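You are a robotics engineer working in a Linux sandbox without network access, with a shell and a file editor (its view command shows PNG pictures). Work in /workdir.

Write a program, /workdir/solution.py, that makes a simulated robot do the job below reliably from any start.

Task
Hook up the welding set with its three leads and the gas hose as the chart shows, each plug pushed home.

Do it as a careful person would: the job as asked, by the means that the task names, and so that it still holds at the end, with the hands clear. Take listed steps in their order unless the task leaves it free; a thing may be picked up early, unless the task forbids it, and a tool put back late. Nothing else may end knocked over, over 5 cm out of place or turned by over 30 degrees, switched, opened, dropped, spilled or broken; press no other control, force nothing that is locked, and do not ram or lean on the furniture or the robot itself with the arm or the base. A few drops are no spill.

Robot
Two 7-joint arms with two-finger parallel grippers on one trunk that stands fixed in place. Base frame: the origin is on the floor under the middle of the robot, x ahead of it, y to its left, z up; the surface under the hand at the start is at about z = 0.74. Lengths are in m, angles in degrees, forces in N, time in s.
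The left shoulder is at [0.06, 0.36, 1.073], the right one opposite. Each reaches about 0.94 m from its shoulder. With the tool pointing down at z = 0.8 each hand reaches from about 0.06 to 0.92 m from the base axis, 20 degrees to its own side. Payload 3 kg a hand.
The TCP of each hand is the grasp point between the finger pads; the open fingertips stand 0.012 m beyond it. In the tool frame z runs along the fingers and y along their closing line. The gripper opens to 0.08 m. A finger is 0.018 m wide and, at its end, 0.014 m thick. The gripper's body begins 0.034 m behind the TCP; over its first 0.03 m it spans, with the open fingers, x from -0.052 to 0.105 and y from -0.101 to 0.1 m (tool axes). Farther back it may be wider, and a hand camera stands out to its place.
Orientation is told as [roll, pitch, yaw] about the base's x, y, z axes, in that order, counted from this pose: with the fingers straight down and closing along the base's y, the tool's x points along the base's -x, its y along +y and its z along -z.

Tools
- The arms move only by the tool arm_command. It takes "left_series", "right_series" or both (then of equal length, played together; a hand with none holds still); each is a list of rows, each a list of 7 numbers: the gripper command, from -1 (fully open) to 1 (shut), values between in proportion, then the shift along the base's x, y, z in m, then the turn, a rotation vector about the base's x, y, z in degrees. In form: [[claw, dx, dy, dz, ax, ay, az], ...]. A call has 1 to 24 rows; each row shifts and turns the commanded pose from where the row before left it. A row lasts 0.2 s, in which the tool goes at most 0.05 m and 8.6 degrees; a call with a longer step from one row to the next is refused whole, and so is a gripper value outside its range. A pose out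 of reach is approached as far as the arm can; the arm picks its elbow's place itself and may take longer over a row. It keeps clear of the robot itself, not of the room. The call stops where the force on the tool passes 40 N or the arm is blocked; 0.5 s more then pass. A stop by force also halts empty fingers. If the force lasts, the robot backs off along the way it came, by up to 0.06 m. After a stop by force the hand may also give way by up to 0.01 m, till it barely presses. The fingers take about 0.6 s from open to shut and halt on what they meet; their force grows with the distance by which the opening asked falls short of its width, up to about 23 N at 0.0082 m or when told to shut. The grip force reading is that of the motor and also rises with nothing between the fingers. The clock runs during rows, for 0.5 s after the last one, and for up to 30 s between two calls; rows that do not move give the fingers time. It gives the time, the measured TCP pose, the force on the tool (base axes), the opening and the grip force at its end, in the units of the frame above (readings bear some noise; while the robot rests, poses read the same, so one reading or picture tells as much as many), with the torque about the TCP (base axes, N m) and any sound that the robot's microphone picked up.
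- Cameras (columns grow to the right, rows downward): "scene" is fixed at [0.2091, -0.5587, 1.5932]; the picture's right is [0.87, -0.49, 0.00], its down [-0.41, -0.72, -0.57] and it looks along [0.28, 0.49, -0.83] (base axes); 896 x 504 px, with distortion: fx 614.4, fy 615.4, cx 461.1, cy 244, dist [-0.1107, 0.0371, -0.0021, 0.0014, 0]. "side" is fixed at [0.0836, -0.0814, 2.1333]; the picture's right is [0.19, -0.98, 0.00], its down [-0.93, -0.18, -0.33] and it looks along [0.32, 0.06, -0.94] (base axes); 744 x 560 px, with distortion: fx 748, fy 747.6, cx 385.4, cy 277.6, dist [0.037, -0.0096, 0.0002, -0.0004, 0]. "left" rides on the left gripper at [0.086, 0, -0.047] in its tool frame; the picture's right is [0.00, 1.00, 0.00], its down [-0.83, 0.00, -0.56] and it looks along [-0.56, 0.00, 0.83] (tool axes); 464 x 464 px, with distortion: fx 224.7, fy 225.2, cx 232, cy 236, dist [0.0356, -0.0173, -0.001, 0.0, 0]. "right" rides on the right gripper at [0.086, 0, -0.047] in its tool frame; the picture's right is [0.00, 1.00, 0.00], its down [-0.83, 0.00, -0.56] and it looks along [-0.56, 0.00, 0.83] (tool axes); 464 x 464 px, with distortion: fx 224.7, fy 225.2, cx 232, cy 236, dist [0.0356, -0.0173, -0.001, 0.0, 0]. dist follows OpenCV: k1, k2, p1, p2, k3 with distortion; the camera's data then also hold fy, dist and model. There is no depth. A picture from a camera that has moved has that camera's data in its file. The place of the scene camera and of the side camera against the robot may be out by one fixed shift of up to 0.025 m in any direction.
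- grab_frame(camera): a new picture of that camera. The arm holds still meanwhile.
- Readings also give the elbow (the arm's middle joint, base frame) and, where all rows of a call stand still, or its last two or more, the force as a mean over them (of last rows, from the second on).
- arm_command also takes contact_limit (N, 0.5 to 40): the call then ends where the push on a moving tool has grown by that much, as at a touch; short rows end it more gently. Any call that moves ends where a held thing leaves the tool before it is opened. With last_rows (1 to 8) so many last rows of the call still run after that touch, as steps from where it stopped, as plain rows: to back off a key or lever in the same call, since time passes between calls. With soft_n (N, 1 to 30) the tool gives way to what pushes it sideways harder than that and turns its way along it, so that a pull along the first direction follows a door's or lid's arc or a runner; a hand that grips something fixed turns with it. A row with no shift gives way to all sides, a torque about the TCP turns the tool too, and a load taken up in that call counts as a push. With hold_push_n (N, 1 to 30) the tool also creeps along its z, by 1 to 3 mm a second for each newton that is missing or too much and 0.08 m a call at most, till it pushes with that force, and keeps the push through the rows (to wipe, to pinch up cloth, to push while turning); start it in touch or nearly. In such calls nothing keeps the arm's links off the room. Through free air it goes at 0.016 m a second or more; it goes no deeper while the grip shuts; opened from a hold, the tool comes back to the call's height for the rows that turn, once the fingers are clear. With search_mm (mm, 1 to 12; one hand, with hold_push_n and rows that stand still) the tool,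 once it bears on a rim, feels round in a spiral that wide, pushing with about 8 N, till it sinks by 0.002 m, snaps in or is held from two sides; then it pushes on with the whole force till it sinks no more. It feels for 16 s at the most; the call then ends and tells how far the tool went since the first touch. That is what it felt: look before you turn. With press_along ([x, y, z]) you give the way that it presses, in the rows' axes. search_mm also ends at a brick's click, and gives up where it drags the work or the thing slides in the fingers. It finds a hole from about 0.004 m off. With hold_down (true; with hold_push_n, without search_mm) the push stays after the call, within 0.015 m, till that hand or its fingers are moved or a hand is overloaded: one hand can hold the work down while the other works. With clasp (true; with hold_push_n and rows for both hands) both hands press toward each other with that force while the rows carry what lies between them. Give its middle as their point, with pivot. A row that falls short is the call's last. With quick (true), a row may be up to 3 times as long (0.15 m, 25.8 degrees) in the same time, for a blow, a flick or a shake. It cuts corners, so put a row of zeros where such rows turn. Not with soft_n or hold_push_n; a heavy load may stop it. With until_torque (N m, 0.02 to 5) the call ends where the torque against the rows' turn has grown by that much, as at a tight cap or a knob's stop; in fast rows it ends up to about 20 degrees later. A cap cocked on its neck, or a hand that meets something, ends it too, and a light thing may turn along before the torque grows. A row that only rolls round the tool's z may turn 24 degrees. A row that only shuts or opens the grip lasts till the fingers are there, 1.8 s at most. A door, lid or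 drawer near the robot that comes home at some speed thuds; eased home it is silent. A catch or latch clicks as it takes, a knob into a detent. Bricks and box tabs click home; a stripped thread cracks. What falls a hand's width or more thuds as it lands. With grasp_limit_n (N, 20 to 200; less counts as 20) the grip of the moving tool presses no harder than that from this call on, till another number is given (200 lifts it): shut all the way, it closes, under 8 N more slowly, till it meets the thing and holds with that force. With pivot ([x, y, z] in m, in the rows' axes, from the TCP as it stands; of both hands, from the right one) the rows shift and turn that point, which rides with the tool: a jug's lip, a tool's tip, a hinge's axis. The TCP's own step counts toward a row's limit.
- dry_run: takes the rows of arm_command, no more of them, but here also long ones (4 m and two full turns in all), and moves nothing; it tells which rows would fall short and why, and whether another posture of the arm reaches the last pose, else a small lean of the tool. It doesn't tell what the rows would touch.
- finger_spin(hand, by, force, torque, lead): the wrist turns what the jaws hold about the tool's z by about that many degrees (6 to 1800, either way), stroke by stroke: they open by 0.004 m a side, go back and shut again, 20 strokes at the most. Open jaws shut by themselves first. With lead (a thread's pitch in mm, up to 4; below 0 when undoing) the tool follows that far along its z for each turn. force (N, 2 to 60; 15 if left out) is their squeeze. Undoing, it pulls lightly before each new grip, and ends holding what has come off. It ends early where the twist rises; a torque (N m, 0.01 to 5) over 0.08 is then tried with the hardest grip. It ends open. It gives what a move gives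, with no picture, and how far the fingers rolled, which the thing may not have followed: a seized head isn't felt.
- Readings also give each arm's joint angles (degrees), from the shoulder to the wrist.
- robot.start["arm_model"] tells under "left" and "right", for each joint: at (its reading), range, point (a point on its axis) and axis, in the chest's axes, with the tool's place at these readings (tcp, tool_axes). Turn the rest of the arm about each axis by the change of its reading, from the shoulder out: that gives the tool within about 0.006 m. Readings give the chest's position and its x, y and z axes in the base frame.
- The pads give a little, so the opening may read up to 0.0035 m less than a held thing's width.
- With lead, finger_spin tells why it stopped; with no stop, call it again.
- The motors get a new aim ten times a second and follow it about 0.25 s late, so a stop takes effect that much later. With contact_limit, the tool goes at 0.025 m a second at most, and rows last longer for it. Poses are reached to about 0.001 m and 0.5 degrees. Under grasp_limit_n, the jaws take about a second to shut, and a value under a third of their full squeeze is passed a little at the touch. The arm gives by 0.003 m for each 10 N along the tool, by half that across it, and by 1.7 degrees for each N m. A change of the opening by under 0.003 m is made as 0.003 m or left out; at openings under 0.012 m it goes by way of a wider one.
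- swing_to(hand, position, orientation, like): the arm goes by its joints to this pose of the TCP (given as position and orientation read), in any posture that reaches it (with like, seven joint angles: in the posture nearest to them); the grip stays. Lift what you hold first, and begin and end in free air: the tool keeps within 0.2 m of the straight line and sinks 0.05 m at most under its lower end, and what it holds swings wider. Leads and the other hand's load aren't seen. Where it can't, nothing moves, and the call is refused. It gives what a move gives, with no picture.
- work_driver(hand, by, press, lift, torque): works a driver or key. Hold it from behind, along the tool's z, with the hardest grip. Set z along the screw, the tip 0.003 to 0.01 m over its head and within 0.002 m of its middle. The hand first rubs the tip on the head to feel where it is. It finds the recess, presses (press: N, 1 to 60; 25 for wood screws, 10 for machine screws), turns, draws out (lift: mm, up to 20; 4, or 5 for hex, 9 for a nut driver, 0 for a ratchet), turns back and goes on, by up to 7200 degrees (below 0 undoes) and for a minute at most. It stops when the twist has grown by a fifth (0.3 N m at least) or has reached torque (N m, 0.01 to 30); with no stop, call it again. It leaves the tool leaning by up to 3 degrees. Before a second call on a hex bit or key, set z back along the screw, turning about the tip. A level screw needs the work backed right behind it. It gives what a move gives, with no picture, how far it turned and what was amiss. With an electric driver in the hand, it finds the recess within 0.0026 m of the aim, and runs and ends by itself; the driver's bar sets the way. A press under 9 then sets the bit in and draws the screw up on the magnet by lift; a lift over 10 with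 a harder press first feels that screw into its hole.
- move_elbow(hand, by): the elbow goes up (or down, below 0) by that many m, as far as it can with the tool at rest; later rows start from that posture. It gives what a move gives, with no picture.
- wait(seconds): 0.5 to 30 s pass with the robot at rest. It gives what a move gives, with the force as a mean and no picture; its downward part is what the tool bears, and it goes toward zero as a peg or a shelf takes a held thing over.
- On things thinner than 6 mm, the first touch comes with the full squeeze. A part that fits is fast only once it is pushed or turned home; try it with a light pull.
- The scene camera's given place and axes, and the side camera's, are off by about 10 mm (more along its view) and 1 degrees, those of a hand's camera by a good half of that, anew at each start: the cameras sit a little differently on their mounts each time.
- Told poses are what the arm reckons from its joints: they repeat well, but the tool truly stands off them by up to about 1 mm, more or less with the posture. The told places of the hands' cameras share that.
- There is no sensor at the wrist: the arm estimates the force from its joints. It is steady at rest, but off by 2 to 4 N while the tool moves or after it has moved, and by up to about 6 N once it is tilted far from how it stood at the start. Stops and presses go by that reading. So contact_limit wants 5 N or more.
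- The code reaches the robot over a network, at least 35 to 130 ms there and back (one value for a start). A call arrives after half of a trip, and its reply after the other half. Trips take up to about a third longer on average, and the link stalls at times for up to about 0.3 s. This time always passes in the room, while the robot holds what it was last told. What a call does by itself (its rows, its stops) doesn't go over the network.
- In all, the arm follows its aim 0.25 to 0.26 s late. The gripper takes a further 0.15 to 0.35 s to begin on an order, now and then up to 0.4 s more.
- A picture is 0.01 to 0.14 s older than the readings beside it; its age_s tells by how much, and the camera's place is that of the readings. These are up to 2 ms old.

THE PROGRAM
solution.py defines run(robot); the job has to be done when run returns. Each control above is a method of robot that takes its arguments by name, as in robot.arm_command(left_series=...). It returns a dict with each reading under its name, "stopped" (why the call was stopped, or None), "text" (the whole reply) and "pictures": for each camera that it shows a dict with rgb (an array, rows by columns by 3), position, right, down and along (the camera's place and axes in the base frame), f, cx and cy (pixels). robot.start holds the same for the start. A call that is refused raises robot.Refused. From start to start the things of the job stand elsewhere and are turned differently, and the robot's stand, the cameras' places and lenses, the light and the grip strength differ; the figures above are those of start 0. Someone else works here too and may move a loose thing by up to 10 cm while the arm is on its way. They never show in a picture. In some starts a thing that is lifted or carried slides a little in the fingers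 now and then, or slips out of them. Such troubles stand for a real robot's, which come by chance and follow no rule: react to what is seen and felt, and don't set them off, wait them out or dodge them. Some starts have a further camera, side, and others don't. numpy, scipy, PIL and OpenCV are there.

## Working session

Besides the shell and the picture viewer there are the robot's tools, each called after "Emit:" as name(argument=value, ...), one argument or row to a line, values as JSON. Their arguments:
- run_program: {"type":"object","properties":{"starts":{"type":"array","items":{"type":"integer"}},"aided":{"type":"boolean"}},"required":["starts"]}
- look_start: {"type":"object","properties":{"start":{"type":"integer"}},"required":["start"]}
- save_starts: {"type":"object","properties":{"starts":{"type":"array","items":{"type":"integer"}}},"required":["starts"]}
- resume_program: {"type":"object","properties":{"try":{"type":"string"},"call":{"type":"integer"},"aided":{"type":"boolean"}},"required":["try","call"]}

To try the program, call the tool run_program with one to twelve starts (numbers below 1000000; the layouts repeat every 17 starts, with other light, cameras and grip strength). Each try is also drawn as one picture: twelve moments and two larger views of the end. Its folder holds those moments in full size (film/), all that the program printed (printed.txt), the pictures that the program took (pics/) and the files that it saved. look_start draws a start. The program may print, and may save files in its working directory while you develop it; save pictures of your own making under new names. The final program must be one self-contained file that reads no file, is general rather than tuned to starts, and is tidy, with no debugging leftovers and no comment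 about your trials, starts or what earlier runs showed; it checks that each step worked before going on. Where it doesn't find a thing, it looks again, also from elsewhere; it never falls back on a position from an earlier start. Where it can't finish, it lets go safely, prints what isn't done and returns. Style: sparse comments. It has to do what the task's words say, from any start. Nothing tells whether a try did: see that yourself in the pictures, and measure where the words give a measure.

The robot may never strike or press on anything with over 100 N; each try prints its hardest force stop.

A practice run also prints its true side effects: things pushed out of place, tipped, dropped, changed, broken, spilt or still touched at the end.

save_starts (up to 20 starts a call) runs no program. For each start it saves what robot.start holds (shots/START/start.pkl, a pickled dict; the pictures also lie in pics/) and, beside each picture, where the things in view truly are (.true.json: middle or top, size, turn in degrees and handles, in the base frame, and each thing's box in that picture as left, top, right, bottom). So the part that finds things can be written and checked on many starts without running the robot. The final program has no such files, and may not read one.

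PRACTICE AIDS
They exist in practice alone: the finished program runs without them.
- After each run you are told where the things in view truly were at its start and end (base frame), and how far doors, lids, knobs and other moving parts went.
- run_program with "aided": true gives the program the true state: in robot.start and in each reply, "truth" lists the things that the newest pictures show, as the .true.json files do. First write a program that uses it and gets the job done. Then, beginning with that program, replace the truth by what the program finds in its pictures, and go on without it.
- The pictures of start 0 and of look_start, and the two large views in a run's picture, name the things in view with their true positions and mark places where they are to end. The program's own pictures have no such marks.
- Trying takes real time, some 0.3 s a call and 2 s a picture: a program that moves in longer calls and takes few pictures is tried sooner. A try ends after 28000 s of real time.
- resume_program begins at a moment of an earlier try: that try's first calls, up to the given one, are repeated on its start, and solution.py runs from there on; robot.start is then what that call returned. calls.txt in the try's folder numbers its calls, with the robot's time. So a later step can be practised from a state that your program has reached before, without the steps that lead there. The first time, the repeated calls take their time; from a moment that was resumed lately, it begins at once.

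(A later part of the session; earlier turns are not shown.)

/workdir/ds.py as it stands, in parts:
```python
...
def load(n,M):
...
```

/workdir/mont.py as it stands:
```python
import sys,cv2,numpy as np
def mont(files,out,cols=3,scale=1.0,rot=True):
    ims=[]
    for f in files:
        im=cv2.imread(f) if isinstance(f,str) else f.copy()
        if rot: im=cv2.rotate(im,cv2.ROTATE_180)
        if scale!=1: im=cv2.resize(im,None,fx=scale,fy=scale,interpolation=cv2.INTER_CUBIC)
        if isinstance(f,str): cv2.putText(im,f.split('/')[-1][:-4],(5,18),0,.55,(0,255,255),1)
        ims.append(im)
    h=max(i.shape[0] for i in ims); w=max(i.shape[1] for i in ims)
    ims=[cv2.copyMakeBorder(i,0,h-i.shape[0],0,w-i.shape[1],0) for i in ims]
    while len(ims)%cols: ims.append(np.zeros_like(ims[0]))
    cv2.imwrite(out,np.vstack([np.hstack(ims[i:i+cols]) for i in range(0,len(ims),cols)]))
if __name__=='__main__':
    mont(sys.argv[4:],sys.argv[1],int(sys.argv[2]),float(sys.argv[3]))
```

```bash
cd /workdir && cat src/e_arms.py src/f_plan.py src/g_job.py src/z_dev.py
```

```text
# Arms

PARK = np.array([0.38, 0.5, 1.12])
PARK_POSTURE = [-23, -35, 0, 150, 0, 65, -23]


class Arms:
    """Poses are pairs of TCP place and tool axes."""

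    def __init__(self, robot):
        self.robot = robot
        self.state = dict(robot.start)
        self.claw = {hand: -1.0 for hand in HANDS}
        self.mount = {hand: np.zeros(6) for hand in HANDS}
        self.heard = Counter()

    def call(self, name, **arguments):
        reply = getattr(self.robot, name)(**arguments)
        self.state.update(reply)
        sounds = [line for line in reply["text"].splitlines() if "heard" in line]
        self.heard.update(sound for sound in ("snap", "pop") for line in sounds if sound in line)
        log_call(self, name, arguments, reply)  #dev
        return reply

    def place(self, hand):
        return np.array(self.state[hand + "_position"], float)

    def axes(self, hand):
        return Rotation.from_euler("xyz", self.state[hand + "_orientation"], degrees=True).as_matrix() @ DOWN

    def force(self, hand):
        return np.array(self.state[hand + "_ft_force"], float)

    def opening(self, hand):
        return self.state[hand + "_opening"]

    def at(self, hand, pose, shift=0.003, twist=2.0):
        return (np.linalg.norm(self.place(hand) - pose[0]) < shift
                and np.linalg.norm(twist_between(self.axes(hand), pose[1])) < twist)

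    def rows(self, hand, poses, step):
        rows, place, axes = [], self.place(hand), self.axes(hand)
        for goal, goal_axes in poses:
            shift, twist = np.asarray(goal, float) - place, twist_between(axes, goal_axes)
            count = max(1, math.ceil(np.linalg.norm(shift) / step), math.ceil(np.linalg.norm(twist) / (180 * step)))
            rows += [[self.claw[hand], *(shift / count).tolist(), *(twist / count).tolist()]] * count
            place, axes = np.asarray(goal, float), goal_axes
        return rows

    def rest(self, hand, count=1):
        return [[self.claw[hand]] + [0.0] * 6] * count

    def play(self, series, **options):
        """Plays rows for one hand or both; tells whether they ran to their end."""
        length = max(len(rows) for rows in series.values())
        series = {hand + "_series": rows + self.rest(hand, length - len(rows)) for hand, rows in series.items()}
        for first in range(0, length, 24):
            if self.call("arm_command", **{name: rows[first:first + 24] for name, rows in series.items()}, **options)["stopped"]:
                return False
        return True

    def follow(self, hand, poses, step=0.045, **options):
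        return self.play({hand: self.rows(hand, poses, step) + self.rest(hand)}, **options)

    def feel(self, hand, poses, step, limit):
        """Moves until something pushes back; tells whether the hand got to the last pose."""
        if self.follow(hand, poses, step, contact_limit=limit) and not self.at(hand, poses[-1], 0.002, 1.0):
            self.follow(hand, poses[-1:], 0.004)
        return self.at(hand, poses[-1])

    def nudge(self, hand, shift, step):
        return self.follow(hand, [(self.place(hand) + shift, self.axes(hand))], step)

    def move_both(self, poses):
        return self.play({hand: self.rows(hand, [pose], 0.045) + self.rest(hand) for hand, pose in poses.items()})

    def reaches(self, hand, poses):
        reply = self.robot.dry_run(**{hand + "_series": self.rows(hand, poses, 5.0)})
        log('   dry', hand, [v for k, v in reply.items() if 'short' in k])  #dev
        return not any("fall short" in key for key in reply)

    def set_jaws(self, hand, width):
        self.claw[hand] = float(np.clip(1 - width / 0.04, -1, 1))

    def jaws(self, hand, width):
        self.set_jaws(hand, width)
        self.play({hand: self.rest(hand, 4)})

    def park(self, *hands):
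        """Takes the hands high up to their sides and the arms to their easy posture."""
        poses = {hand: (PARK * (1, SIDE[hand], 1), DOWN) for hand in hands}
        for hand in hands:
            self.set_jaws(hand, 0.08)
        self.move_both(poses)
        for hand in hands:
            off = np.abs(np.array(self.state[hand + "_joint angles"]) - PARK_POSTURE).max()
            if off > 20 or not self.at(hand, poses[hand], 0.01, 5.0):
                try:
                    self.call("swing_to", hand=hand, position=poses[hand][0].tolist(), orientation=[0, 0, 0], like=PARK_POSTURE)
                except self.robot.Refused:
                    pass

    def look(self, hand):
        return View(self.robot.grab_frame(camera=hand)["pictures"][hand], hand, self.mount[hand])


# The set, the scene and the hand's room in it

KNOB_TOPS = {1: 0.067, 3: 0.067, 4: 0.058, 6: 0.058}
CAMERA_CORNER, FINGER_CORNERS = np.array([0.095, 0, -0.046]), np.array([[0.009, 0, 0.0126], [-0.009, 0, 0.0126]])
HAND_SHAPE = np.concatenate([part.reshape(-1, 3) for part in (
    grid([-0.052], np.linspace(-0.0155, 0.0155, 3), [-0.0445, -0.06, -0.079]),
    grid([-0.04], np.linspace(-0.0155, 0.0155, 3), [-0.0445]),
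    grid([-0.02, 0.02], np.linspace(-0.101, 0.101, 15), [-0.037]),
    grid([-0.03], np.linspace(-0.101, 0.101, 15), [-0.055, -0.075, -0.1]),
    grid([-0.009], [-0.035, 0.035], [-0.02, 0.012]))])


class Panel:
    """The welding set's front: its sockets, their leads and the blocks that the hands keep out of."""

    def __init__(self, sockets, wiring):
        self.sockets, self.wiring = sockets, wiring
        self.spans = {colour: [k for k, other in enumerate(wiring) if other == colour] for colour in COLOURS}
        self.x, self.y, self.z = sockets.mean(0)
        self.bench = self.z - SOCKET_RISE
        blocks = [self.block(1, 6, 0.04, 0, -0.05, 0.14), self.block(0, 7, 0.05, 0, -0.05, 0.05)]
        blocks += [self.block(k, k, 0.014, 0.012, top - 0.026, top) for k, top in KNOB_TOPS.items()]
        blocks += [self.block(7, 7, 0.02, -0.015, 0, 0.12), self.block(7, 7, 0.2, 0.4, -0.05, 0.01) - (0, 0.355, 0)]
        self.blocks = np.array(blocks)

    def block(self, first, last, beside, proud, bottom, top):
        return np.array([[self.x - proud, self.sockets[last, 1] - beside, self.z + bottom],
                         [self.x + 0.3, self.sockets[first, 1] + beside, self.z + top]])

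    def room(self, pose):
        """How far the hand stays off the set, and its camera off the bench."""
        place, axes = pose
        points = (place + HAND_SHAPE @ axes.T)[:, None]
        gap = np.maximum(self.blocks[:, 0] - points, points - self.blocks[:, 1]).max(-1).min()
        return min(gap, (place + axes @ CAMERA_CORNER)[2] - self.bench - 0.008)

    def lowest(self, axes):
        """The TCP's height with the fingertips just over the bench."""
        return self.bench + 0.0012 - (FINGER_CORNERS @ axes.T)[:, 2].min()

    def encloses(self, colour, socket):
        return self.spans[colour][0] < socket < self.spans[colour][1]

    def in_loop(self, colour, point, margin=0.0):
        """Whether a point lies within the loop that this lead makes once it is plugged in."""
        left, right = self.sockets[self.spans[colour], 1]
        half = (left - right) / 2
        aside, out = abs(point[1] - right - half) / (half + margin), abs(self.x - point[0]) / (0.22 - half / 2 + margin)
        return aside ** 2.6 + out ** 2.6 < 1


class Scene:
    """What a scan showed: the leads as points, the sockets with a plug in them and the loose plugs."""

    def __init__(self, views, panel, least=0.55):
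        self.views = views  #dev
        cells, origin = carve(views, panel)
        self.points = {colour: origin + np.argwhere(cells[colour]) * CELL for colour in COLOURS}
        self.plugged = {k for k, colour in enumerate(panel.wiring) if fills(self.points[colour], panel.sockets[k])}
        self.loose = []
        for colour, span in panel.spans.items():
            filled = [panel.sockets[k] for k in span if k in self.plugged]
            if len(filled) < 2:
                self.loose += [settled(plug, panel) for plug in find_plugs(views, colour, cells[colour], origin, filled, least)]

    def others(self, colour):
        return np.concatenate([points for other, points in self.points.items() if other != colour])

    def on_end(self, plug):
        """Which of its lead's points belong to a plug or to the cable behind it."""
        own = self.points[plug.colour]
        along = (own - plug.face) @ plug.way
        aside = np.linalg.norm((own - plug.face - along[:, None] * plug.way) * (1, 1, 0.6), axis=1)
        inside = (aside < 0.017) & (along < 0.025) & (along > -0.1)
        for spot, _ in self.cable(plug):
            inside |= np.linalg.norm(own - spot, axis=1) < 0.012
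        return inside

    def around(self, *plugs):
        """Points of everything near the first plug but these plugs' ends of their leads."""
        keep = {colour: np.ones(len(points), bool) for colour, points in self.points.items()}
        for plug in plugs:
            keep[plug.colour] &= ~self.on_end(plug)
        return near(np.concatenate([self.points[colour][keep[colour]] for colour in COLOURS]), plugs[0].middle, 0.28)

    def cable(self, plug):
        """Points along the cable behind a plug, each with the cable's direction towards the plug."""
        spot, way, trail = plug.face - PLUG_LENGTH * plug.way, plug.way, []
        for _ in range(16):
            ahead = near(self.points[plug.colour], spot - 0.01 * way, 0.008)
            if len(ahead) < 8:
                break
            spot, way = ahead.mean(0), unit(way + unit(spot - ahead.mean(0)))
            trail.append((spot, way))
        return trail


def backed_off(pose, distance):
    return pose[0] - distance * pose[1][:, 2], pose[1]


def between(pose, goal, share):
    spin = Rotation.from_rotvec(twist_between(pose[1], goal[1]) * share, degrees=True).as_matrix()
    return pose[0] + (goal[0] - pose[0]) * share, spin @ pose[1]


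def approach(pose):
    hover = backed_off(pose, 0.065)
    return [(hover[0] + (-0.02, 0, 0.1), pose[1]), hover]


def crowding(points, pose, width):
    """How much lead lies in the way of the fingers, and a little of how much lies under the hand."""
    x, y, z = ((points - pose[0]) @ pose[1]).T
    fingers = (np.abs(x) < 0.013) & (np.abs(y) < width / 2 + 0.016) & (z < 0.016)
    body = (np.abs(x) < 0.028) & (np.abs(y) < 0.1) & (z < -0.037)
    camera = (x > 0.028) & (x < 0.105) & (np.abs(y) < 0.022) & (z < -0.046)
    return fingers.sum() / 60 + (body.sum() + camera.sum()) / 1500


def covering(points, plug):
    """How much lead stands over a plug's front, where lifting the plug would lift it too."""
    ahead, aside, above = ((points - plug.face) @ turn(UP, plug.yaw)).T
    return np.sum((np.abs(ahead + 0.003) < 0.022) & (np.abs(aside) < 0.014) & (above > 0.018)) / 80


def crowding_along(points, pose, goal, width):
    steps = int(np.linalg.norm(goal[0] - pose[0]) / 0.02) + 1
    return max(crowding(points, between(pose, goal, step / steps), width) for step in range(1, steps + 1))


# Looking

SURVEY_POSES = [(-0.15, 0.10, 0.11, -30, 5, 0), (-0.14, 0.0, 0.08, 0, 22, 0), (-0.16, -0.10, 0.11, 30, 5, 0),
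                (-0.15, -0.06, 0.11, 0, 10, -30), (-0.15, 0.06, 0.11, 0, 10, 30), (-0.10, 0.0, 0.18, 0, -15, 0)]
SCAN_POSES = [(0.02, 0.19, -25), (-0.13, 0.10, -10), (0.0, 0.0, -25), (-0.13, -0.10, -10), (0.02, -0.19, -25)]
SCAN_SHIFTS = [(0, 0), (-0.03, 0.045), (-0.06, -0.045)]


def find_row(arms):
    """Rough places of the sockets, seen from well above the bench, or None."""
    spots = []
    for x, y, z in ((0.42, 0.17, 1.02), (0.5, 0.27, 1.02), (0.38, 0.1, 0.98)):
        for hand in HANDS:
            arms.follow(hand, [(np.array([x, y * SIDE[hand], z]), attitude(tilt=5))])
            spots += spot_sockets(arms.look(hand), 0.45, 0.85)
            arms.park(hand)
        if len(spots) >= 6 and len(merge_sockets(spots)) >= 6:
            return merge_sockets(spots)
    return None


def survey(arms, row):
    """Measures all the sockets from close by and corrects the hand cameras' mounts by them."""
    views = []
    for inward in (0.16, 0.1, 0.22):
        x, z = np.median(row[:, 0]), TABLE_Z + SOCKET_RISE
        for hand, y in zip(HANDS, (row[0, 1] - inward, row[-1, 1] + inward)):
            side = SIDE[hand]
            for dx, dy, dz, yaw, tilt, lean in SURVEY_POSES:
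                arms.follow(hand, [(np.array([x + dx, y + side * dy, z + dz]), attitude(side * yaw, tilt, side * lean))])
                views.append(arms.look(hand))
            arms.park(hand)
        for _ in range(2):
            row = merge_sockets(list(row) + [spot for view in views for spot in spot_sockets(view, x - 0.03, x + 0.03)])
            sockets, arms.mount = adjust(views, row)
            if len(sockets) == 2 * len(COLOURS):
                return sockets
    return None


def read_wiring(arms, sockets):
    middle = sockets.mean(0)
    hands = HANDS if middle[1] > 0 else HANDS[::-1]
    for (dx, dy, dz), hand in itertools.product(((-0.04, 0, 0.29), (-0.09, 0.05, 0.26), (0, -0.05, 0.32)), hands):
        arms.follow(hand, [(middle + (dx, dy, dz), attitude(tilt=45))])
        wiring = read_chart(arms.look(hand), sockets)
        arms.park(hand)
        if wiring:
            return wiring
    return None


def find_panel(arms):
    row = find_row(arms)
    sockets = None if row is None else survey(arms, row)
    wiring = None if sockets is None else read_wiring(arms, sockets)
    return Panel(sockets, wiring) if wiring else None


def scan(arms, panel, misses):
    """Pictures the bench from above; after a miss from elsewhere, and accepting plugs that show less well."""
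    shift, views = SCAN_SHIFTS[misses % len(SCAN_SHIFTS)], []
    for dx, dy, tilt in SCAN_POSES:
        middle = np.array([panel.x + dx + shift[0], panel.y + dy + shift[1], panel.z + 0.17])
        arms.move_both({hand: (middle + (0, 0.23 * SIDE[hand], 0), attitude(tilt=tilt)) for hand in HANDS})
        views += [paint(arms.look(hand), panel) for hand in HANDS]
    arms.park(*HANDS)
    return Scene(views, panel, max(0.55 - 0.06 * misses, 0.37))


# The whole job

ROUNDS = 48


def choose(arms, jobs, panel, tried):
    """The cheapest job that a hand can reach with something to spare, and that hand."""
    options = []
    for job, hand in itertools.product(jobs, HANDS):
        across = -SIDE[hand] * (job.path()[0][0][1] + panel.sockets[job.socket, 1])
        options.append((job.cost + 0.2 * across + 0.5 * tried[job.socket, hand, job.tilt], hand, job))
    options.sort(key=lambda option: option[0])
    for spare in (1.0, 0.0):
        for _, hand, job in options[:80]:
            path = job.path()
            harder = [(place - 0.008 * spare * AHEAD, axes @ turn((0, 1, 0), -2.0 * spare)) for place, axes in path]
            if arms.reaches(hand, harder) and arms.reaches(hand, path):
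                return hand, job
    return None, None


def hook_up(arms, panel, seated):
    """Looks and does the best job, over and over; keeps the sockets whose plugs are home in seated."""
    tried, misses = Counter(), 0
    for _ in range(ROUNDS):
        scene = scan(arms, panel, misses)
        log_scene(arms, scene, panel)  #dev
        seated &= scene.plugged
        if len(seated) == len(panel.sockets) or misses > 5:
            return
        planner = Planner(scene, panel, tried)
        jobs = planner.jobs([socket for socket in scene.plugged - seated if tried[Seating, socket] < 4])
        log_jobs(jobs)  #dev
        hand, job = choose(arms, jobs, panel, tried)
        if job is None:
            tried.update([(Insertion, socket) for socket in planner.targets.values()] * 2)
            misses += 1
            continue
        log('JOB', hand, job_text(job))  #dev
        pops, home = arms.heard["pop"], job.perform(arms, hand)
        if arms.heard["pop"] > pops:
            seated.clear()
        if home:
            seated.add(job.socket)
        else:
            tried.update([(type(job), job.socket), (job.socket, hand, job.tilt)])
        log('RESULT', job.socket, job.socket in seated)  #dev
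        arms.park(hand)


def run(robot):
    arms, panel, seated = Arms(robot), None, set()
    try:
        arms.park(*HANDS)
        panel = find_panel(arms)
        if panel:
            hook_up(arms, panel, seated)
    except robot.Refused as refusal:
        print("The robot refused a move:", refusal)
        for hand in HANDS:
            leave(arms, hand, 0.04)
    if panel is None:
        print("Not done: the sockets or the chart could not be made out, so nothing is plugged in.")
        return
    undone = [f"socket {k + 1} ({colour})" for k, colour in enumerate(panel.wiring) if k not in seated]
    print("Not done, from the left: " + ", ".join(undone) if undone else "All plugs are home.")
    log('END', sorted(seated))  #dev


import pickle, time, sys, os
np.set_printoptions(precision=4, suppress=True, linewidth=200)
DEV = {'calls': 0, 'scan': 0, 'log': None}
def log(*a):
    if DEV['log'] is None: DEV['log'] = open('log.txt', 'w') if 'run_offline' not in os.environ else sys.stdout
    print(*a, file=DEV['log'], flush=True)
def log_call(arms, name, a, r):
    hands = [h for h in HANDS if h + '_series' in a] or [a.get('hand')]
    extra = [l for l in r['text'].split('\n') if l.strip() and (not l.startswith(('left', 'right', 'chest', 'time', 'stop')) or 'short' in l)]
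    h = hands[0] or 'left'
    if len(hands) == 1 and (r[h + '_position'][2] < 0.9 or r['stopped']) or r['stopped'] or extra:
        log('     t%.1f' % r['time_s'], h[0], np.array(r[h + '_position']), r[h + '_orientation'], 'F', r[h + '_ft_force'], 'o', r[h + '_opening'], r[h + '_finger_force'], (r['stopped'] or '')[:95], extra or '')
def plug_text(p): return '%s %s y%.0f p%.1f q%.2f' % (p.colour, p.face.round(4), p.yaw, p.pitch, p.quality)
def job_text(j):
    if isinstance(j, Seating): return 'SEAT %d tilt %d cost %.2f' % (j.socket, j.tilt, j.cost)
    if isinstance(j, Tug): return 'TUG %s->%d cost %.2f tilt %d at %s by %s to %s' % (plug_text(j.source), j.socket, j.cost, j.tilt, j.pose[0].round(3), (j.goal[0] - j.pose[0]).round(3), plug_text(j.moved))
    g = j.grip
    return '%s->%d cost %.2f tilt %d b%.0f twist %d w %.3f rise %.3f' % (plug_text(g.plug), j.socket, j.cost, g.tilt, g.back * 1000, g.twist, g.width, j.rise)
def log_jobs(jobs):
    seen = []
    for j in sorted(jobs, key=lambda j: j.cost):
        key = (type(j), j.socket, id(getattr(j, 'source', None)))
        if key not in seen: seen.append(key); log('   opt', job_text(j))
def picture(scene, panel):
    xs = np.arange(panel.x + 0.02, panel.x - 0.33, -0.00125); ys = np.arange(panel.y + 0.48, panel.y - 0.48, -0.00125)
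    G = grid(xs, ys, [0.76])[:, :, 0]; best = np.full(G.shape[:2], -1.0); out = np.zeros(G.shape, np.uint8)
    for v in scene.views:
        p = v.project(G); d = G - v.place; w = -d[..., 2] / np.linalg.norm(d, axis=-1)
        w[~v.shows(p, 2) | (p[..., 1] > 295)] = -2
        m = w > best; out[m] = v.sample(v.rgb, G)[m]; best[m] = w[m]
    hull = np.full(G.shape, 255, np.uint8); side = np.full((75, G.shape[1], 3), 225, np.uint8)
    px = lambda q: (np.clip((ys[0] - q[..., 1]) / 0.00125, 0, len(ys) - 2).astype(int), np.clip((xs[0] - q[..., 0]) / 0.00125, 0, len(xs) - 2).astype(int))
    COL = {'black': (60, 60, 60), 'red': (255, 0, 0), 'yellow': (220, 200, 0), 'blue': (0, 80, 255)}
    P = np.concatenate([np.c_[p, np.tile(COL[c], (len(p), 1))] for c, p in scene.points.items()]); P = P[np.argsort(P[:, 2])]
    c, r = px(P); zr = np.clip((0.833 - P[:, 2]) / 0.00125, 0, 73).astype(int); f = ramp(P[:, 2:3], 0.765, 0.785) * 0.55
    for i in (0, 1):
        for j in (0, 1): hull[r + i, c + j] = P[:, 3:] * (1 - f) + 255 * f; side[zr + i, c + j] = P[:, 3:]
    for p in scene.loose:
        t = lambda q: tuple(map(int, px(q)))
        cv2.arrowedLine(hull, t(p.face - p.way * .04), t(p.face + p.way * .014), (0, 200, 0), 1)
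        cv2.putText(hull, '%.2f' % p.quality, t(p.face + [-.02, -.012, 0]), 0, .4, (0, 120, 0), 1)
    return out[:, :, ::-1].copy(), np.vstack([hull, side])[:, :, ::-1].copy()
def log_scene(arms, scene, panel):
    k = DEV['scan']; DEV['scan'] += 1
    log('SCAN', k, 't', arms.state['time_s'], 'plugged', sorted(scene.plugged))
    for p in scene.loose: log('   loose', plug_text(p))
    a, b = picture(scene, panel); cv2.imwrite('scan%02d.jpg' % k, a); cv2.imwrite('hull%02d.png' % k, b)
    pickle.dump(dict(sockets=panel.sockets, wiring=panel.wiring, mount=arms.mount, places=[(v.hand, v.told_place) for v in scene.views], time=arms.state['time_s']), open('scan%02d.pkl' % k, 'wb'))
```

```bash
cd /workdir && cat src/f2_jobs.py
```

```text
# Jobs: each has a socket that it serves, a cost, a path for the hand and a way to perform it

GRIP_BACKS, GRIP_RISE, STANDOFF = (0.028, 0.033, 0.037), 0.007, 0.007
CABLE_GAP, YIELD = 0.009, 0.0004


def leave(arms, hand, width):
    """Lets go and draws the hand back and up, trying other ways out where something holds it."""
    arms.jaws(hand, width)
    place, axes = backed_off((arms.place(hand), arms.axes(hand)), 0.06)
    for aside in (0, 0.03, -0.03, 0.06, -0.06):
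        way_out = place + aside * axes[:, 1]
        if arms.follow(hand, [(way_out, axes), (way_out + 0.03 * UP, axes)], 0.02, contact_limit=15):
            arms.set_jaws(hand, 0.08)
            if arms.follow(hand, [(way_out + (-0.01, 0, 0.1), axes)], 0.02, contact_limit=15):
                break
        arms.jaws(hand, 0.06)


def descend(arms, hand, pose):
    """Brings the fingers from the hover down to a pose; tells whether they got there."""
    return arms.follow(hand, [backed_off(pose, 0.025)], 0.02, contact_limit=15) and arms.feel(hand, [pose], 0.005, 12)


def push(arms, hand, panel, farthest, hardest, home=math.inf):
    """Pushes ahead ever harder, within these limits; tells whether the plug snapped in or stands firm beyond home."""
    snaps, stroke, aim, firm = arms.heard["snap"], 0.0025 * AHEAD, arms.place(hand)[0], False
    for _ in range(14):
        place, axes = arms.place(hand), arms.axes(hand)
        if -arms.force(hand)[0] > hardest:
            firm = place[0] > home
            break
        if arms.heard["snap"] > snaps or place[0] > farthest or panel.room((place + stroke, axes)) < -0.001:
            break
        aim += stroke[0]
        if not arms.nudge(hand, stroke, 0.001):
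            return arms.heard["snap"] > snaps
    arms.nudge(hand, min(arms.place(hand)[0] - aim, 0) * AHEAD, 0.004)
    return firm or arms.heard["snap"] > snaps


def ease(arms, hand, unloaded):
    """Gives way sideways and up or down until the hand bears about the same as when it was free."""
    for _ in range(3):
        load = (arms.force(hand) - unloaded) * (0, 1, 1)
        if np.linalg.norm(load) > 3:
            arms.nudge(hand, load * YIELD, 0.002)


class Seating:
    """Pushes a plug that sticks in its socket home from behind, with the fingers round the cable."""

    def __init__(self, socket, tilt, panel):
        self.socket, self.tilt, self.panel = socket, tilt, panel
        self.width = 2 * PLUG_RADIUS[panel.wiring[socket]] + 0.008
        self.behind = (panel.sockets[socket] + (-0.068, 0, 0.005), attitude(0, tilt))
        self.last = (panel.sockets[socket] + (-0.044, 0, 0.005), self.behind[1])

    def path(self):
        return approach(self.behind) + [self.behind, self.last]

    def press(self, arms, hand):
        arms.jaws(hand, CABLE_GAP)
        arms.follow(hand, [between(self.behind, self.last, 0.3)], 0.003, contact_limit=8)
        return push(arms, hand, self.panel, self.last[0][0], 32, self.behind[0][0] + 0.0125)

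    def perform(self, arms, hand):
        arms.set_jaws(hand, self.width)
        home = arms.follow(hand, approach(self.behind)) and descend(arms, hand, self.behind) and self.press(arms, hand)
        leave(arms, hand, self.width + 0.006)
        return home


class Grip:
    """A way to take a plug, so far back from its face; tilt is the hand's once the plug is level, twist turns the plug."""

    def __init__(self, plug, back, tilt, twist, play, panel):
        self.back = back  #dev
        self.plug, self.tilt, self.twist = plug, tilt, twist
        self.width = 2 * PLUG_RADIUS[plug.colour] + play + 0.035 * abs(math.sin(math.radians(twist)))
        axes, level = attitude(plug.yaw + twist, tilt + plug.pitch), attitude(plug.yaw + twist, plug.pitch)
        way, up = -level[:, 0], -level[:, 2]
        axis_point = plug.face - back * plug.way
        self.pose = (axis_point + up * max(GRIP_RISE, (panel.lowest(axes) - axis_point[2]) / up[2]), axes)
        self.face = axis_point + back * way
        self.shut_at(self.pose[0])

    def shut_at(self, place):
        self.face_in_hand = (self.face - place) @ self.pose[1] * (1, 0, 1)

    def holding(self, face):
        """The hand's pose that has the plug level, pointing ahead, with its face here."""
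        axes = attitude(0, self.tilt)
        return face - axes @ self.face_in_hand, axes


class Insertion:
    """Takes a loose plug, carries it to its socket, feels for the hole and pushes it home."""

    def __init__(self, grip, socket, panel):
        self.grip, self.socket, self.tilt, self.panel = grip, socket, grip.tilt, panel
        self.pin = PIN_LENGTH[grip.plug.colour]
        self.seating = Seating(socket, grip.tilt, panel)
        self.rise = 0.003

    def pose_at(self, distance):
        return self.grip.holding(self.panel.sockets[self.socket] - distance * AHEAD)

    def carry(self):
        (place, axes), ready = self.grip.pose, self.pose_at(self.pin + STANDOFF)
        height, x = max(ready[0][2] + self.rise, place[2] + 0.02), ready[0][0] - 0.012
        return [(np.array([min(place[0], x), place[1], place[2] + 0.015]), axes),
                (np.array([min(place[0], x), place[1], height]), axes),
                (np.array([x, ready[0][1], height]), ready[1]), ready]

    def clear_of(self, points):
        """Carries the plug over the leads that stand in its way."""
        if crowding_along(points, *self.carry()[1:3], 0.025) > 0.8:
            self.rise = 0.034

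    def path(self):
        return approach(self.grip.pose) + [self.grip.pose] + self.carry() + [self.pose_at(0), self.seating.behind]

    def holds(self, arms, hand):
        return abs(arms.opening(hand) - 2 * PLUG_RADIUS[self.grip.plug.colour] + 0.0005) < 0.003

    def take(self, arms, hand):
        """Checks from close by that the plug still lies there, and grips it."""
        grip = self.grip
        arms.set_jaws(hand, grip.width)
        if not (arms.follow(hand, approach(grip.pose)) and shows_plug(paint(arms.look(hand), self.panel), grip.plug)
                and descend(arms, hand, grip.pose)):
            return False
        arms.jaws(hand, 0)
        grip.shut_at(arms.place(hand))
        return self.holds(arms, hand)

    def find_hole(self, arms, hand):
        """Feels for the socket with the pin and slides it in as far as it goes easily."""
        arms.follow(hand, [self.pose_at(self.pin + 0.003)], 0.004, contact_limit=8)
        arms.play({hand: arms.rest(hand, 3)}, hold_push_n=8, search_mm=5, press_along=AHEAD.tolist())
        log('  found', self.grip.plug.colour, hand, ((arms.place(hand) - self.pose_at(0)[0]) * 1000).round(1))  #dev
        return self.holds(arms, hand) and arms.place(hand)[0] > self.pose_at(self.pin - 0.004)[0][0]

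    def push_home(self, arms, hand):
        if push(arms, hand, self.panel, self.pose_at(0)[0][0] + 0.001, 20):
            return True
        log('  from behind')  #dev
        arms.jaws(hand, self.seating.width + 0.006)
        return arms.feel(hand, [self.seating.behind], 0.005, 12) and self.seating.press(arms, hand)

    def put_back(self, arms, hand):
        """Lays the held plug back about where it lay."""
        lifted, raised = self.carry()[:2]
        place, axes = arms.place(hand), arms.axes(hand)
        clear = (np.array([min(place[0], self.carry()[2][0][0]), *place[1:]]), axes)
        arms.follow(hand, [clear, (np.array([*clear[0][:2], raised[0][2]]), axes), raised], 0.02, contact_limit=15)
        arms.follow(hand, [(np.array([*arms.place(hand)[:2], lifted[0][2] - 0.012]), arms.axes(hand))], 0.005, contact_limit=7)

    def perform(self, arms, hand):
        home, snaps = False, arms.heard["snap"]
        if self.take(arms, hand):
            arrived, unloaded = arms.feel(hand, self.carry(), 0.02, 15), arms.force(hand)
            if arrived and self.holds(arms, hand) and self.find_hole(arms, hand):
                ease(arms, hand, unloaded)
                home = arms.heard["snap"] > snaps or self.push_home(arms, hand)
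            elif self.holds(arms, hand):
                self.put_back(arms, hand)
        leave(arms, hand, max(arms.opening(hand), self.seating.width + 0.006))
        return home


class Tug:
    """Draws a plug by its cable along the bench, to where it can be taken or out of another's way."""
    width = 0.022

    def __init__(self, socket, pose, tilt, shift, spin):
        self.socket, self.pose, self.tilt, self.spun = socket, pose, tilt, turn(UP, spin)
        self.shift, self.goal = shift, (pose[0] + shift + 0.003 * UP, self.spun @ pose[1])

    def moves(self, points):
        return self.pose[0] + self.shift + (points - self.pose[0]) @ self.spun.T

    def leaves(self, plug):
        return Plug(plug.colour, self.moves(plug.face), self.spun @ plug.way)

    def path(self):
        return approach(self.pose) + [self.pose, self.goal, backed_off(self.goal, 0.06)]

    def perform(self, arms, hand):
        arms.set_jaws(hand, self.width)
        if arms.follow(hand, approach(self.pose)) and descend(arms, hand, self.pose):
            arms.jaws(hand, 0)
            if arms.opening(hand) > CABLE_RADIUS:
                arms.follow(hand, [(self.pose[0] + 0.003 * UP, self.pose[1]), self.goal], 0.01, contact_limit=10)
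        leave(arms, hand, max(arms.opening(hand), self.width))
        return False


# Planning

def capped(cost):
    return cost if cost < 1 else 1 + 0.8 * math.log(cost)


class Planner:
    """Lists what can be done next in a scene; tried counts the earlier jobs that left a socket undone."""

    def __init__(self, scene, panel, tried):
        self.scene, self.panel, self.filled, self.tried = scene, panel, scene.plugged, tried
        self.done = [colour for colour, span in panel.spans.items() if self.filled.issuperset(span)]
        self.targets = {plug: self.socket_for(plug) for plug in scene.loose}

    def socket_for(self, plug):
        sockets = [k for k in self.panel.spans[plug.colour] if k not in self.filled]
        mates = [other.middle[1] for other in self.scene.loose if other.colour == plug.colour and other is not plug]
        return sockets[0] if plug.middle[1] > (mates[0] if mates else self.scene.points[plug.colour][:, 1].mean()) else sockets[-1]

    def waits(self, socket):
        """A lead must be in before those that it encloses, or it would get hooked under them."""
        return any(self.panel.encloses(colour, socket) for colour in COLOURS if colour not in self.done)

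    def fenced(self, plug, socket):
        """Whether a plug lies inside a plugged lead's loop while its socket is outside."""
        return any(self.panel.in_loop(colour, plug.middle) and not self.panel.encloses(colour, socket) for colour in self.done)

    def order_cost(self, plug, socket):
        """A begun lead is finished first, and a lead goes after those whose plugs it would cover."""
        panel, (left, right) = self.panel, self.panel.spans[plug.colour]
        if left in self.filled or right in self.filled:
            return -0.6
        covered = sum(panel.in_loop(plug.colour, other.face - GRIP_BACKS[0] * other.way, 0.035) for other, its_socket in self.targets.items()
                      if other.colour != plug.colour and not panel.encloses(plug.colour, its_socket))
        outward = (panel.sockets[socket, 1] - plug.face[1]) * (1 if socket == left else -1)
        return 0.5 * covered - 2.0 * np.clip(outward, -0.15, 0.15) - 0.1 * (right - left)

    def insertions(self, plug, socket):
        panel, points, jobs = self.panel, self.scene.around(plug), []
        for tilt, twist in itertools.product((28, 23, 18, 12), (0, -10, 10, -20, 20)):
            options = []
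            for back, play in itertools.product(GRIP_BACKS, (0.02, 0.008)):
                job = Insertion(Grip(plug, back, tilt, twist, play, panel), socket, panel)
                if panel.room(job.grip.pose) > 0.002 and panel.room(job.pose_at(0)) > 0.001:
                    job.cost = (capped(covering(points, plug) + crowding(points, job.grip.pose, job.grip.width))
                                + 2.0 * self.fenced(plug, socket) + 0.4 * self.tried[Insertion, socket]
                                + 0.015 * (28 - tilt) + 30 * (back - GRIP_BACKS[0]) + 0.002 * twist ** 2 + 15 * (0.02 - play))
                    options.append(job)
            jobs += sorted(options, key=lambda job: job.cost)[:1]
        for job in jobs:
            job.clear_of(self.scene.others(plug.colour))
        return jobs

    def place_cost(self, plug, socket, points):
        """How badly a plug would lie among these points for being taken and plugged in."""
        grip, points = Grip(plug, GRIP_BACKS[0], 25, 0, 0.03, self.panel), near(points, plug.middle, 0.13)
        off = plug.face - self.panel.sockets[socket] + 0.06 * AHEAD
        return (capped(0.7 * (crowding(points, grip.pose, grip.width) + covering(points, plug))) + 2.0 * self.fenced(plug, socket)
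                + 3.0 * (self.panel.room(grip.pose) < 0.01) + 4.0 * np.linalg.norm(off[:2]) + (plug.yaw / 70) ** 2)

    def stays(self, plug, moved):
        """Whether a plug would stay put: its lead springs back when drawn wide from its other socket."""
        anchors = [self.panel.sockets[k, 1] for k in self.panel.spans[plug.colour] if k in self.filled]
        return all(abs(moved.middle[1] - y) < max(abs(plug.middle[1] - y), 0.13) for y in anchors)

    def tugs(self, plug, wanted):
        """Tugs on a plug's cable that make the wanted plug, be it this one or a neighbour, easier to take."""
        panel, socket, jobs = self.panel, self.targets[wanted], []
        end, rest = self.scene.points[plug.colour][self.scene.on_end(plug)], self.scene.around(plug)
        raised = rest[rest[:, 2] > panel.bench + 0.02]
        about = self.scene.around(wanted, plug)
        before = self.place_cost(wanted, socket, self.scene.around(wanted)) + 0.2 * self.tried[Insertion, socket]
        shifts = [length * heading(way) for length in (0.03, 0.055, 0.085) for way in range(0, 360, 30)]
        spins = {0.0, round(float(np.clip(-plug.yaw, -30, 30)), -1)}
        for (lever, (spot, way)), tilt in itertools.product(list(enumerate(self.scene.cable(plug)))[1::2], (0, 20)):
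            axes = attitude((yaw_of(way) + 90) % 180 - 90, tilt)
            place = spot - 0.006 * axes[:, 2]
            pose = (np.array([*place[:2], max(place[2], panel.lowest(axes))]), axes)
            cost = crowding(rest, pose, Tug.width) + 0.02 * lever
            if cost > 1.5 or panel.room(pose) < 0.003 or spot[0] < panel.x - BENCH_DEPTH:
                continue
            options = []
            for shift, spin in itertools.product(shifts, spins):
                job = Tug(socket, pose, tilt, shift, spin)
                moved = job.leaves(plug)
                job.source, job.moved = plug, moved  #dev
                if panel.room(job.goal) < 0.003 or moved.face[0] < panel.x - 0.22 or not self.stays(plug, moved):
                    continue
                after = own = self.place_cost(moved, self.targets[plug], rest)
                if plug is not wanted:
                    after = self.place_cost(wanted, socket, np.concatenate([about, job.moves(end)]))
                if after < before - 0.3:
                    way_gone = moved.middle - plug.middle
                    swept = sum(len(near(rest, plug.middle + share * way_gone, 0.015)) for share in (0.4, 0.7))
                    job.cost = (0.9 + cost + after + 0.4 * own * (plug is not wanted) + 0.7 * self.tried[Tug, socket]
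                                + capped(swept / 300) + 1.2 * lever * abs(np.cross(way_gone, way)[2])
                                + crowding_along(raised, pose, job.goal, 0.012))
                    options.append(job)
            jobs += sorted(options, key=lambda job: job.cost)[:2]
        return jobs

    def seatings(self, socket):
        jobs = [Seating(socket, tilt, self.panel) for tilt in (28, 23, 18)]
        for job in jobs:
            job.cost = -1.0 + 0.03 * (28 - job.tilt) + self.tried[Seating, socket]
        return jobs

    def jobs(self, unseated):
        jobs = [job for socket in unseated for job in self.seatings(socket)]
        for plug, socket in self.targets.items():
            if self.waits(socket):
                continue
            options = self.insertions(plug, socket)
            if min((job.cost for job in options), default=math.inf) > 1.2:
                for other in self.targets:
                    if other is plug or np.linalg.norm(other.middle - plug.middle) < 0.12:
                        options += self.tugs(other, plug)
            for job in options:
                job.cost += self.order_cost(plug, socket)
            jobs += options
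        return jobs
```

```bash
cd /workdir && cat lg.sh sm.sh; ./lg.sh 029_start22 3 170 | head -60; grep -n "SCAN\|loose" runs/029_start22/log.txt | sed -n 1,60p | cut -c1-120
```

```text
#!/bin/sh
# lg.sh run n  : n-th job of a run
awk -v n=$2 '/^JOB/{k++} k==n&&!d{print} k==n&&/^RESULT/{d=1}' runs/$1/log.txt | cut -c1-${3:-170}
#!/bin/sh
# sm.sh run-prefix : one line per job
for d in runs/$1*; do echo "== $d"; awk '/^JOB/{s=$0; sub(/^JOB /,"",s); e=""} /^  found/{f=$0; sub(/.*\[/,"[",f); e=e" f"f} /^  close/{if($2<0.45) e=e" close"$2} /from behind/{e=e" BEHIND"} /left the tool/{e=e" SLIP"} /passed its limit/{match($0,/at [0-9]+ N/); e=e" STOP"substr($0,RSTART+3,RLENGTH-5)} /changed by as much/{e=e" touch"} /^     t.*short/{e=e" SHORT"} /heard: [^s]/{match($0,/heard: [a-z ]+/); e=e" "substr($0,RSTART,RLENGTH)} /^RESULT/{gsub(/ +/," ",s); gsub(/ +/," ",e); sub(/ p0.0/,"",s); sub(/ twist 0/,"",s); sub(/ w 0.0[0-9]+/,"",s); sub(/ rise 0.003/,"",s); print ($3=="True"?"+ ":"- ") s e} /^END/{print}' $d/log.txt | cut -c1-${2:-175}; done
JOB left black [0.5677 0.4567 0.7507] y45 p0.0 q0.95->0 cost -0.37 tilt 28 b28 twist 0 w 0.040 rise 0.003
     t234.8 l [0.527  0.4152 0.8153] [0.2, -27.9, 45.0] F [-2.3, -0.2, 0.6] o 0.0399 0.1  
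  close 0.69
     t237.3 l [0.5391 0.4289 0.7789] [0.2, -28.0, 44.9] F [-1.4, -2.5, 1.9] o 0.0399 0.1  
     t239.1 l [0.5488 0.4365 0.7585] [-0.3, -28.2, 45.1] F [0.2, -1.0, 3.8] o 0.0399 0.0  
     t240.8 l [0.5489 0.4366 0.7585] [-0.3, -28.2, 45.1] F [0.4, -0.9, 3.7] o 0.0209 25.1  
     t246.8 l [0.6257 0.4056 0.799 ] [0.1, -27.8, 0.2] F [-0.8, -1.6, 0.5] o 0.0209 25.2  
     t247.9 l [0.6297 0.4057 0.7985] [0.2, -27.8, -0.2] F [-1.7, -0.5, 1.8] o 0.0209 25.0  
     t251.1 l [0.6409 0.4055 0.7981] [-0.3, -27.3, -0.6] F [-1.5, -2.1, 0.3] o 0.0209 25.2 stopped in row 3 (left hand): it sank and bears again, or is held from two side
  found black left [-6.  -0.3 -0.6]
     t252.5 l [0.6409 0.4057 0.7982] [-0.3, -27.1, -0.8] F [-8.4, -2.3, 0.9] o 0.0209 25.2  
     t253.8 l [0.6427 0.4052 0.7983] [-0.3, -27.1, -0.7] F [-10.3, -1.6, 1.2] o 0.0209 24.7  
     t255.2 l [0.6448 0.4055 0.7984] [-0.2, -27.1, -0.7] F [-9.7, -2.1, 1.2] o 0.0209 24.9  ['heard: snap']
     t256.1 l [0.6448 0.4054 0.7983] [-0.3, -27.2, -0.6] F [-0.9, -2.1, -0.3] o 0.0209 25.0  
     t257.7 l [0.6448 0.4054 0.7983] [-0.3, -27.2, -0.6] F [0.1, -1.9, 0.2] o 0.0338 0.1  
     t262.1 l [0.6177 0.4062 0.8812] [-0.3, -27.2, -0.6] F [-0.7, -1.6, 2.1] o 0.0338 0.0  
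RESULT 0 True
15:SCAN 0 t 71.0 plugged []
16:   loose black [0.5702 0.3176 0.7507] y18 p0.0 q0.95
17:   loose black [0.5382 0.4167 0.7507] y20 p0.0 q0.94
18:   loose red [0.582  0.1446 0.7507] y13 p0.0 q0.95
19:   loose red [0.5565 0.2444 0.7507] y13 p0.0 q0.93
20:   loose yellow [ 0.5535 -0.014   0.7502] y-31 p0.0 q0.87
21:   loose yellow [0.6059 0.0758 0.7502] y-30 p0.0 q0.82
22:   loose blue [ 0.5568 -0.1039  0.7492] y-7 p0.0 q0.89
23:   loose blue [ 0.5453 -0.2071  0.7492] y-6 p0.0 q0.89
50:SCAN 1 t 144.3 plugged [2]
51:   loose black [0.5707 0.3172 0.7507] y17 p0.0 q0.96
52:   loose black [0.5384 0.4154 0.7507] y17 p0.0 q0.94
53:   loose red [0.6223 0.0981 0.7507] y-18 p0.0 q0.84
54:   loose yellow [ 0.5538 -0.0141  0.7502] y-31 p0.0 q0.88
55:   loose yellow [0.6054 0.0749 0.7502] y-32 p0.0 q0.72
56:   loose blue [ 0.5568 -0.1039  0.7492] y-7 p0.0 q0.90
57:   loose blue [ 0.5453 -0.2072  0.7492] y-6 p0.0 q0.90
90:SCAN 2 t 226.3 plugged [1, 2]
91:   loose black [0.5677 0.4567 0.7507] y45 p0.0 q0.95
92:   loose red [0.6221 0.0982 0.7507] y-18 p0.0 q0.85
93:   loose yellow [ 0.5536 -0.0137  0.7502] y-30 p0.0 q0.88
94:   loose yellow [0.6049 0.0746 0.7502] y-33 p0.0 q0.70
95:   loose blue [ 0.5568 -0.1037  0.7492] y-7 p0.0 q0.89
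96:   loose blue [ 0.5455 -0.2068  0.7492] y-6 p0.0 q0.86
124:SCAN 3 t 287.0 plugged [0, 1, 2]
125:   loose red [0.622  0.0983 0.7507] y-18 p0.0 q0.85
126:   loose yellow [ 0.5537 -0.0138  0.7502] y-30 p0.0 q0.87
127:   loose yellow [0.605  0.0751 0.7502] y-32 p0.0 q0.69
128:   loose blue [ 0.557  -0.1035  0.7492] y-6 p0.0 q0.91
129:   loose blue [ 0.5455 -0.2071  0.7492] y-7 p0.0 q0.89
158:SCAN 4 t 358.9 plugged [0, 1, 2, 7]
159:   loose red [0.6221 0.0982 0.7507] y-18 p0.0 q0.85
160:   loose yellow [ 0.5537 -0.0136  0.7502] y-30 p0.0 q0.86
161:   loose yellow [0.6054 0.0749 0.7502] y-31 p0.0 q0.69
162:   loose blue [ 0.5967 -0.0528  0.7492] y32 p0.0 q0.91
193:SCAN 5 t 425.4 plugged [1, 2, 6, 7]
194:   loose black [0.6718 0.403  0.7883] y-4 p-4.5 q0.89
195:   loose red [0.6153 0.0869 0.7958] y-31 p38.4 q0.92
196:   loose yellow [ 0.5531 -0.0114  0.7617] y-39 p-41.7 q0.94
197:   loose yellow [0.6034 0.0682 0.7982] y-36 p31.0 q0.89
214:SCAN 6 t 477.6 plugged [1, 2, 6, 7]
215:   loose black [0.6552 0.4059 0.7507] y11 p0.0 q0.80
216:   loose red [0.622  0.0981 0.7507] y-18 p0.0 q0.85
217:   loose yellow [ 0.5537 -0.0141  0.7502] y-31 p0.0 q0.85
218:   loose yellow [0.6059 0.0749 0.7502] y-31 p0.0 q0.71
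253:SCAN 7 t 541.8 plugged [1, 2, 6, 7]
254:   loose black [0.655  0.406  0.7507] y11 p0.0 q0.85
255:   loose red [0.6161 0.0883 0.7899] y-30 p35.4 q0.92
256:   loose yellow [ 0.5532 -0.0117  0.7602] y-38 p-39.5 q0.93
257:   loose yellow [0.6041 0.0679 0.8   ] y-35 p31.3 q0.89
283:SCAN 8 t 604.9 plugged [1, 2, 6, 7]
284:   loose black [0.6548 0.4058 0.7507] y10 p0.0 q0.79
285:   loose red [0.623  0.0972 0.7507] y-18 p0.0 q0.86
286:   loose yellow [ 0.5536 -0.0139  0.7502] y-30 p0.0 q0.86
287:   loose yellow [0.6053 0.075  0.7502] y-31 p0.0 q0.71
316:SCAN 9 t 671.1 plugged [1, 2, 6, 7]
317:   loose black [0.6545 0.406  0.7507] y10 p0.0 q0.79
318:   loose red [0.6234 0.0974 0.7507] y-18 p0.0 q0.84
319:   loose yellow [ 0.5536 -0.0137  0.7502] y-30 p0.0 q0.84
320:   loose yellow [0.6052 0.0747 0.7502] y-32 p0.0 q0.68
```

```bash
cd /workdir && sed -n 183,215p runs/029_start22/log.txt | cut -c1-220; python3 -c "
import pickle,numpy as np
np.set_printoptions(precision=3,suppress=True)
for k in (4,5,6,7):
    d=pickle.load(open('runs/029_start22/scan%02d.pkl'%k,'rb'))
    print(k,d['time']); [print('  ',h,p) for h,p in d['places']]
print(d['sockets'])
"; cat hs.py
```

```text
     t388.8 r [ 0.6451 -0.0821  0.7984] [-0.1, -27.4, 0.0] F [-1.5, 0.2, -2.6] o 0.016 25.1  
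     t390.6 r [ 0.6453 -0.0821  0.7991] [-0.2, -27.9, 0.0] F [-0.9, -0.7, -0.3] o 0.0312 0.0  
     t394.9 r [ 0.6166 -0.0822  0.8823] [-0.2, -27.9, 0.0] F [-0.3, 0.3, 0.4] o 0.0312 0.0  
RESULT 6 True
     t408.4 l [0.6954 0.5201 0.9606] [0.2, 24.9, 0.2] F [-0.6, 1.8, 0.5] o 0.0802 0.0  ['right hand out of reach, approached as far as the arm can: row 15 (row 15: the arm is stretched; short by 0.046 m and 2.0 degrees)'
     t411.6 l [0.5451 0.4294 0.9605] [-0.1, 10.1, -0.4] F [0.3, 1.0, 0.1] o 0.0802 0.1 stopped in row 5 (right hand): the arm was blocked; the commanded pose is now the measured one 
     t413.4 l [0.5778 0.4051 0.9606] [-0.1, 14.0, -0.3] F [-1.3, -0.3, 0.8] o 0.0802 0.1  ['right hand out of reach, approached as far as the arm can: row 1 (row 1: joint 4 at its end (1 is at the shoulder); short by 0.0
     t415.2 l [0.5698 0.3602 0.9606] [0.0, 12.6, -0.1] F [-2.0, -1.3, 1.9] o 0.0802 0.1  ['right hand out of reach, approached as far as the arm can: row 1 (row 1: joint 4 at its end (1 is at the shoulder); short by 0.03
     t416.9 l [0.5901 0.3248 0.9611] [0.1, 14.7, 0.0] F [-1.1, -1.7, 1.5] o 0.0802 0.0  ['right hand out of reach, approached as far as the arm can: row 1 (row 1: joint 4 at its end (1 is at the shoulder); short by 0.033
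     t418.7 l [0.5645 0.346  0.9801] [-0.3, 13.2, -0.2] F [-0.7, 0.9, 2.1] o 0.0802 0.1  ['right hand out of reach, approached as far as the arm can: row 1 (row 1: joint 4 at its end (1 is at the shoulder); short by 0.04
SCAN 5 t 425.4 plugged [1, 2, 6, 7]
   loose black [0.6718 0.403  0.7883] y-4 p-4.5 q0.89
   loose red [0.6153 0.0869 0.7958] y-31 p38.4 q0.92
   loose yellow [ 0.5531 -0.0114  0.7617] y-39 p-41.7 q0.94
   loose yellow [0.6034 0.0682 0.7982] y-36 p31.0 q0.89
   opt black [0.6718 0.403  0.7883] y-4 p-4.5 q0.89->0 cost -0.60 tilt 28 b28 twist 0 w 0.040 rise 0.003
   dry left []
   dry left []
JOB left black [0.6718 0.403  0.7883] y-4 p-4.5 q0.89->0 cost -0.60 tilt 28 b28 twist 0 w 0.040 rise 0.003
     t436.4 l [0.6186 0.4067 0.8577] [0.0, -23.9, -3.7] F [0.5, -0.5, 3.9] o 0.0399 0.0  
  close 0.25
     t438.9 l [0.6346 0.4059 0.8204] [0.1, -23.5, -3.7] F [0.6, 0.3, 3.2] o 0.0399 0.1  
     t440.6 l [0.6446 0.4039 0.7969] [0.1, -23.4, -3.7] F [-1.1, -1.3, 2.6] o 0.0399 0.0  
     t442.4 l [0.6437 0.4054 0.7969] [0.1, -23.4, -3.4] F [-2.3, 0.8, 3.1] o 0.0209 25.0  
     t443.5 l [0.6426 0.4065 0.7987] [-0.1, -23.6, -3.2] F [-2.6, 1.4, 3.4] o 0.0201 25.0 stopped in row 1 (left hand): the force on the tool changed by as much as was asked; the comman 
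     t446.4 l [0.612  0.4024 0.8179] [0.0, -23.2, -4.5] F [-0.6, -1.8, 1.3] o 0.0198 25.2  ['heard: pop']
     t448.0 l [0.6122 0.4023 0.7995] [0.0, -23.1, -4.5] F [-1.8, -2.2, 0.7] o 0.0198 25.1  
     t449.8 l [0.6122 0.4023 0.7995] [0.0, -23.1, -4.5] F [-2.2, -2.2, 1.3] o 0.0338 0.1  
     t454.1 l [0.5885 0.4043 0.8849] [0.0, -23.1, -4.5] F [-1.5, -0.9, 3.2] o 0.0338 0.1  
RESULT 0 False
     t464.7 l [0.6961 0.5196 0.961 ] [0.2, 24.9, 0.0] F [-1.4, -0.9, 2.4] o 0.0802 0.0  ['right hand out of reach, approached as far as the arm can: row 15 (row 15: the arm is stretched; short by 0.046 m and 2.0 degrees)
SCAN 6 t 477.6 plugged [1, 2, 6, 7]
   loose black [0.6552 0.4059 0.7507] y11 p0.0 q0.80
4 358.9
   left [0.636 0.52  1.041]
   right [0.613 0.02  1.048]
   left [0.469 0.43  1.023]
   right [ 0.47  -0.033  1.023]
   left [0.617 0.331 1.041]
   right [ 0.618 -0.131  1.04 ]
   left [0.468 0.23  1.024]
   right [ 0.47  -0.232  1.023]
   left [0.637 0.141 1.041]
   right [ 0.638 -0.321  1.04 ]
5 425.4
   left [0.637 0.521 1.041]
   right [0.613 0.02  1.049]
   left [0.469 0.431 1.024]
   right [0.599 0.015 1.048]
   left [0.505 0.407 1.029]
   right [0.6   0.014 1.049]
   left [0.496 0.361 1.027]
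   right [0.6   0.014 1.048]
   left [0.519 0.326 1.03 ]
   right [0.604 0.005 1.05 ]
6 477.6
   left [0.638 0.52  1.041]
   right [0.613 0.019 1.049]
   left [0.469 0.431 1.023]
   right [ 0.469 -0.031  1.022]
   left [0.617 0.33  1.042]
   right [ 0.619 -0.132  1.04 ]
   left [0.469 0.231 1.022]
   right [ 0.469 -0.233  1.022]
   left [0.637 0.142 1.042]
   right [ 0.639 -0.321  1.04 ]
7 541.8
   left [0.637 0.521 1.04 ]
   right [0.613 0.021 1.05 ]
   left [0.469 0.431 1.023]
   right [0.6   0.016 1.049]
   left [0.504 0.406 1.028]
   right [0.601 0.015 1.049]
   left [0.496 0.363 1.027]
   right [0.601 0.014 1.049]
   left [0.519 0.325 1.029]
   right [0.605 0.006 1.049]
[[ 0.674  0.406  0.791]
 [ 0.674  0.283  0.791]
 [ 0.675  0.22   0.791]
 [ 0.675  0.157  0.791]
 [ 0.675  0.042  0.791]
 [ 0.675 -0.021  0.791]
 [ 0.676 -0.084  0.791]
 [ 0.676 -0.206  0.79 ]]
import cv2,numpy as np,sys
run=sys.argv[1]; L=[]
for k in map(int,sys.argv[2:]):
    im=cv2.imread('runs/%s/hull%02d.png'%(run,k))[:250,60:700].copy(); cv2.putText(im,str(k),(5,240),0,.8,(0,0,0),2); cv2.rectangle(im,(0,0),(639,249),(128,128,128),1)
    L.append(cv2.resize(im,None,fx=.8,fy=.8,interpolation=cv2.INTER_AREA))
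while len(L)%3: L.append(np.zeros_like(L[0]))
cv2.imwrite('v/a.png',np.vstack([np.hstack(L[i:i+3]) for i in range(0,len(L),3)]))
```

```bash
cd /workdir && python3 mont.py 2>&1 | head -3; python3 - <<'E'
import cv2,numpy as np
ims=[]
for k in (4,5):
    a=cv2.imread('runs/029_start22/scan%02d.jpg'%k); b=cv2.imread('runs/029_start22/hull%02d.png'%k)
    ims.append(np.vstack([a,b]))
cv2.imwrite('v/a.png',np.hstack(ims))
E
```

```text
Traceback (most recent call last):
  File "/workdir/mont.py", line 15, in <module>
    mont(sys.argv[4:],sys.argv[1],int(sys.argv[2]),float(sys.argv[3]))
```

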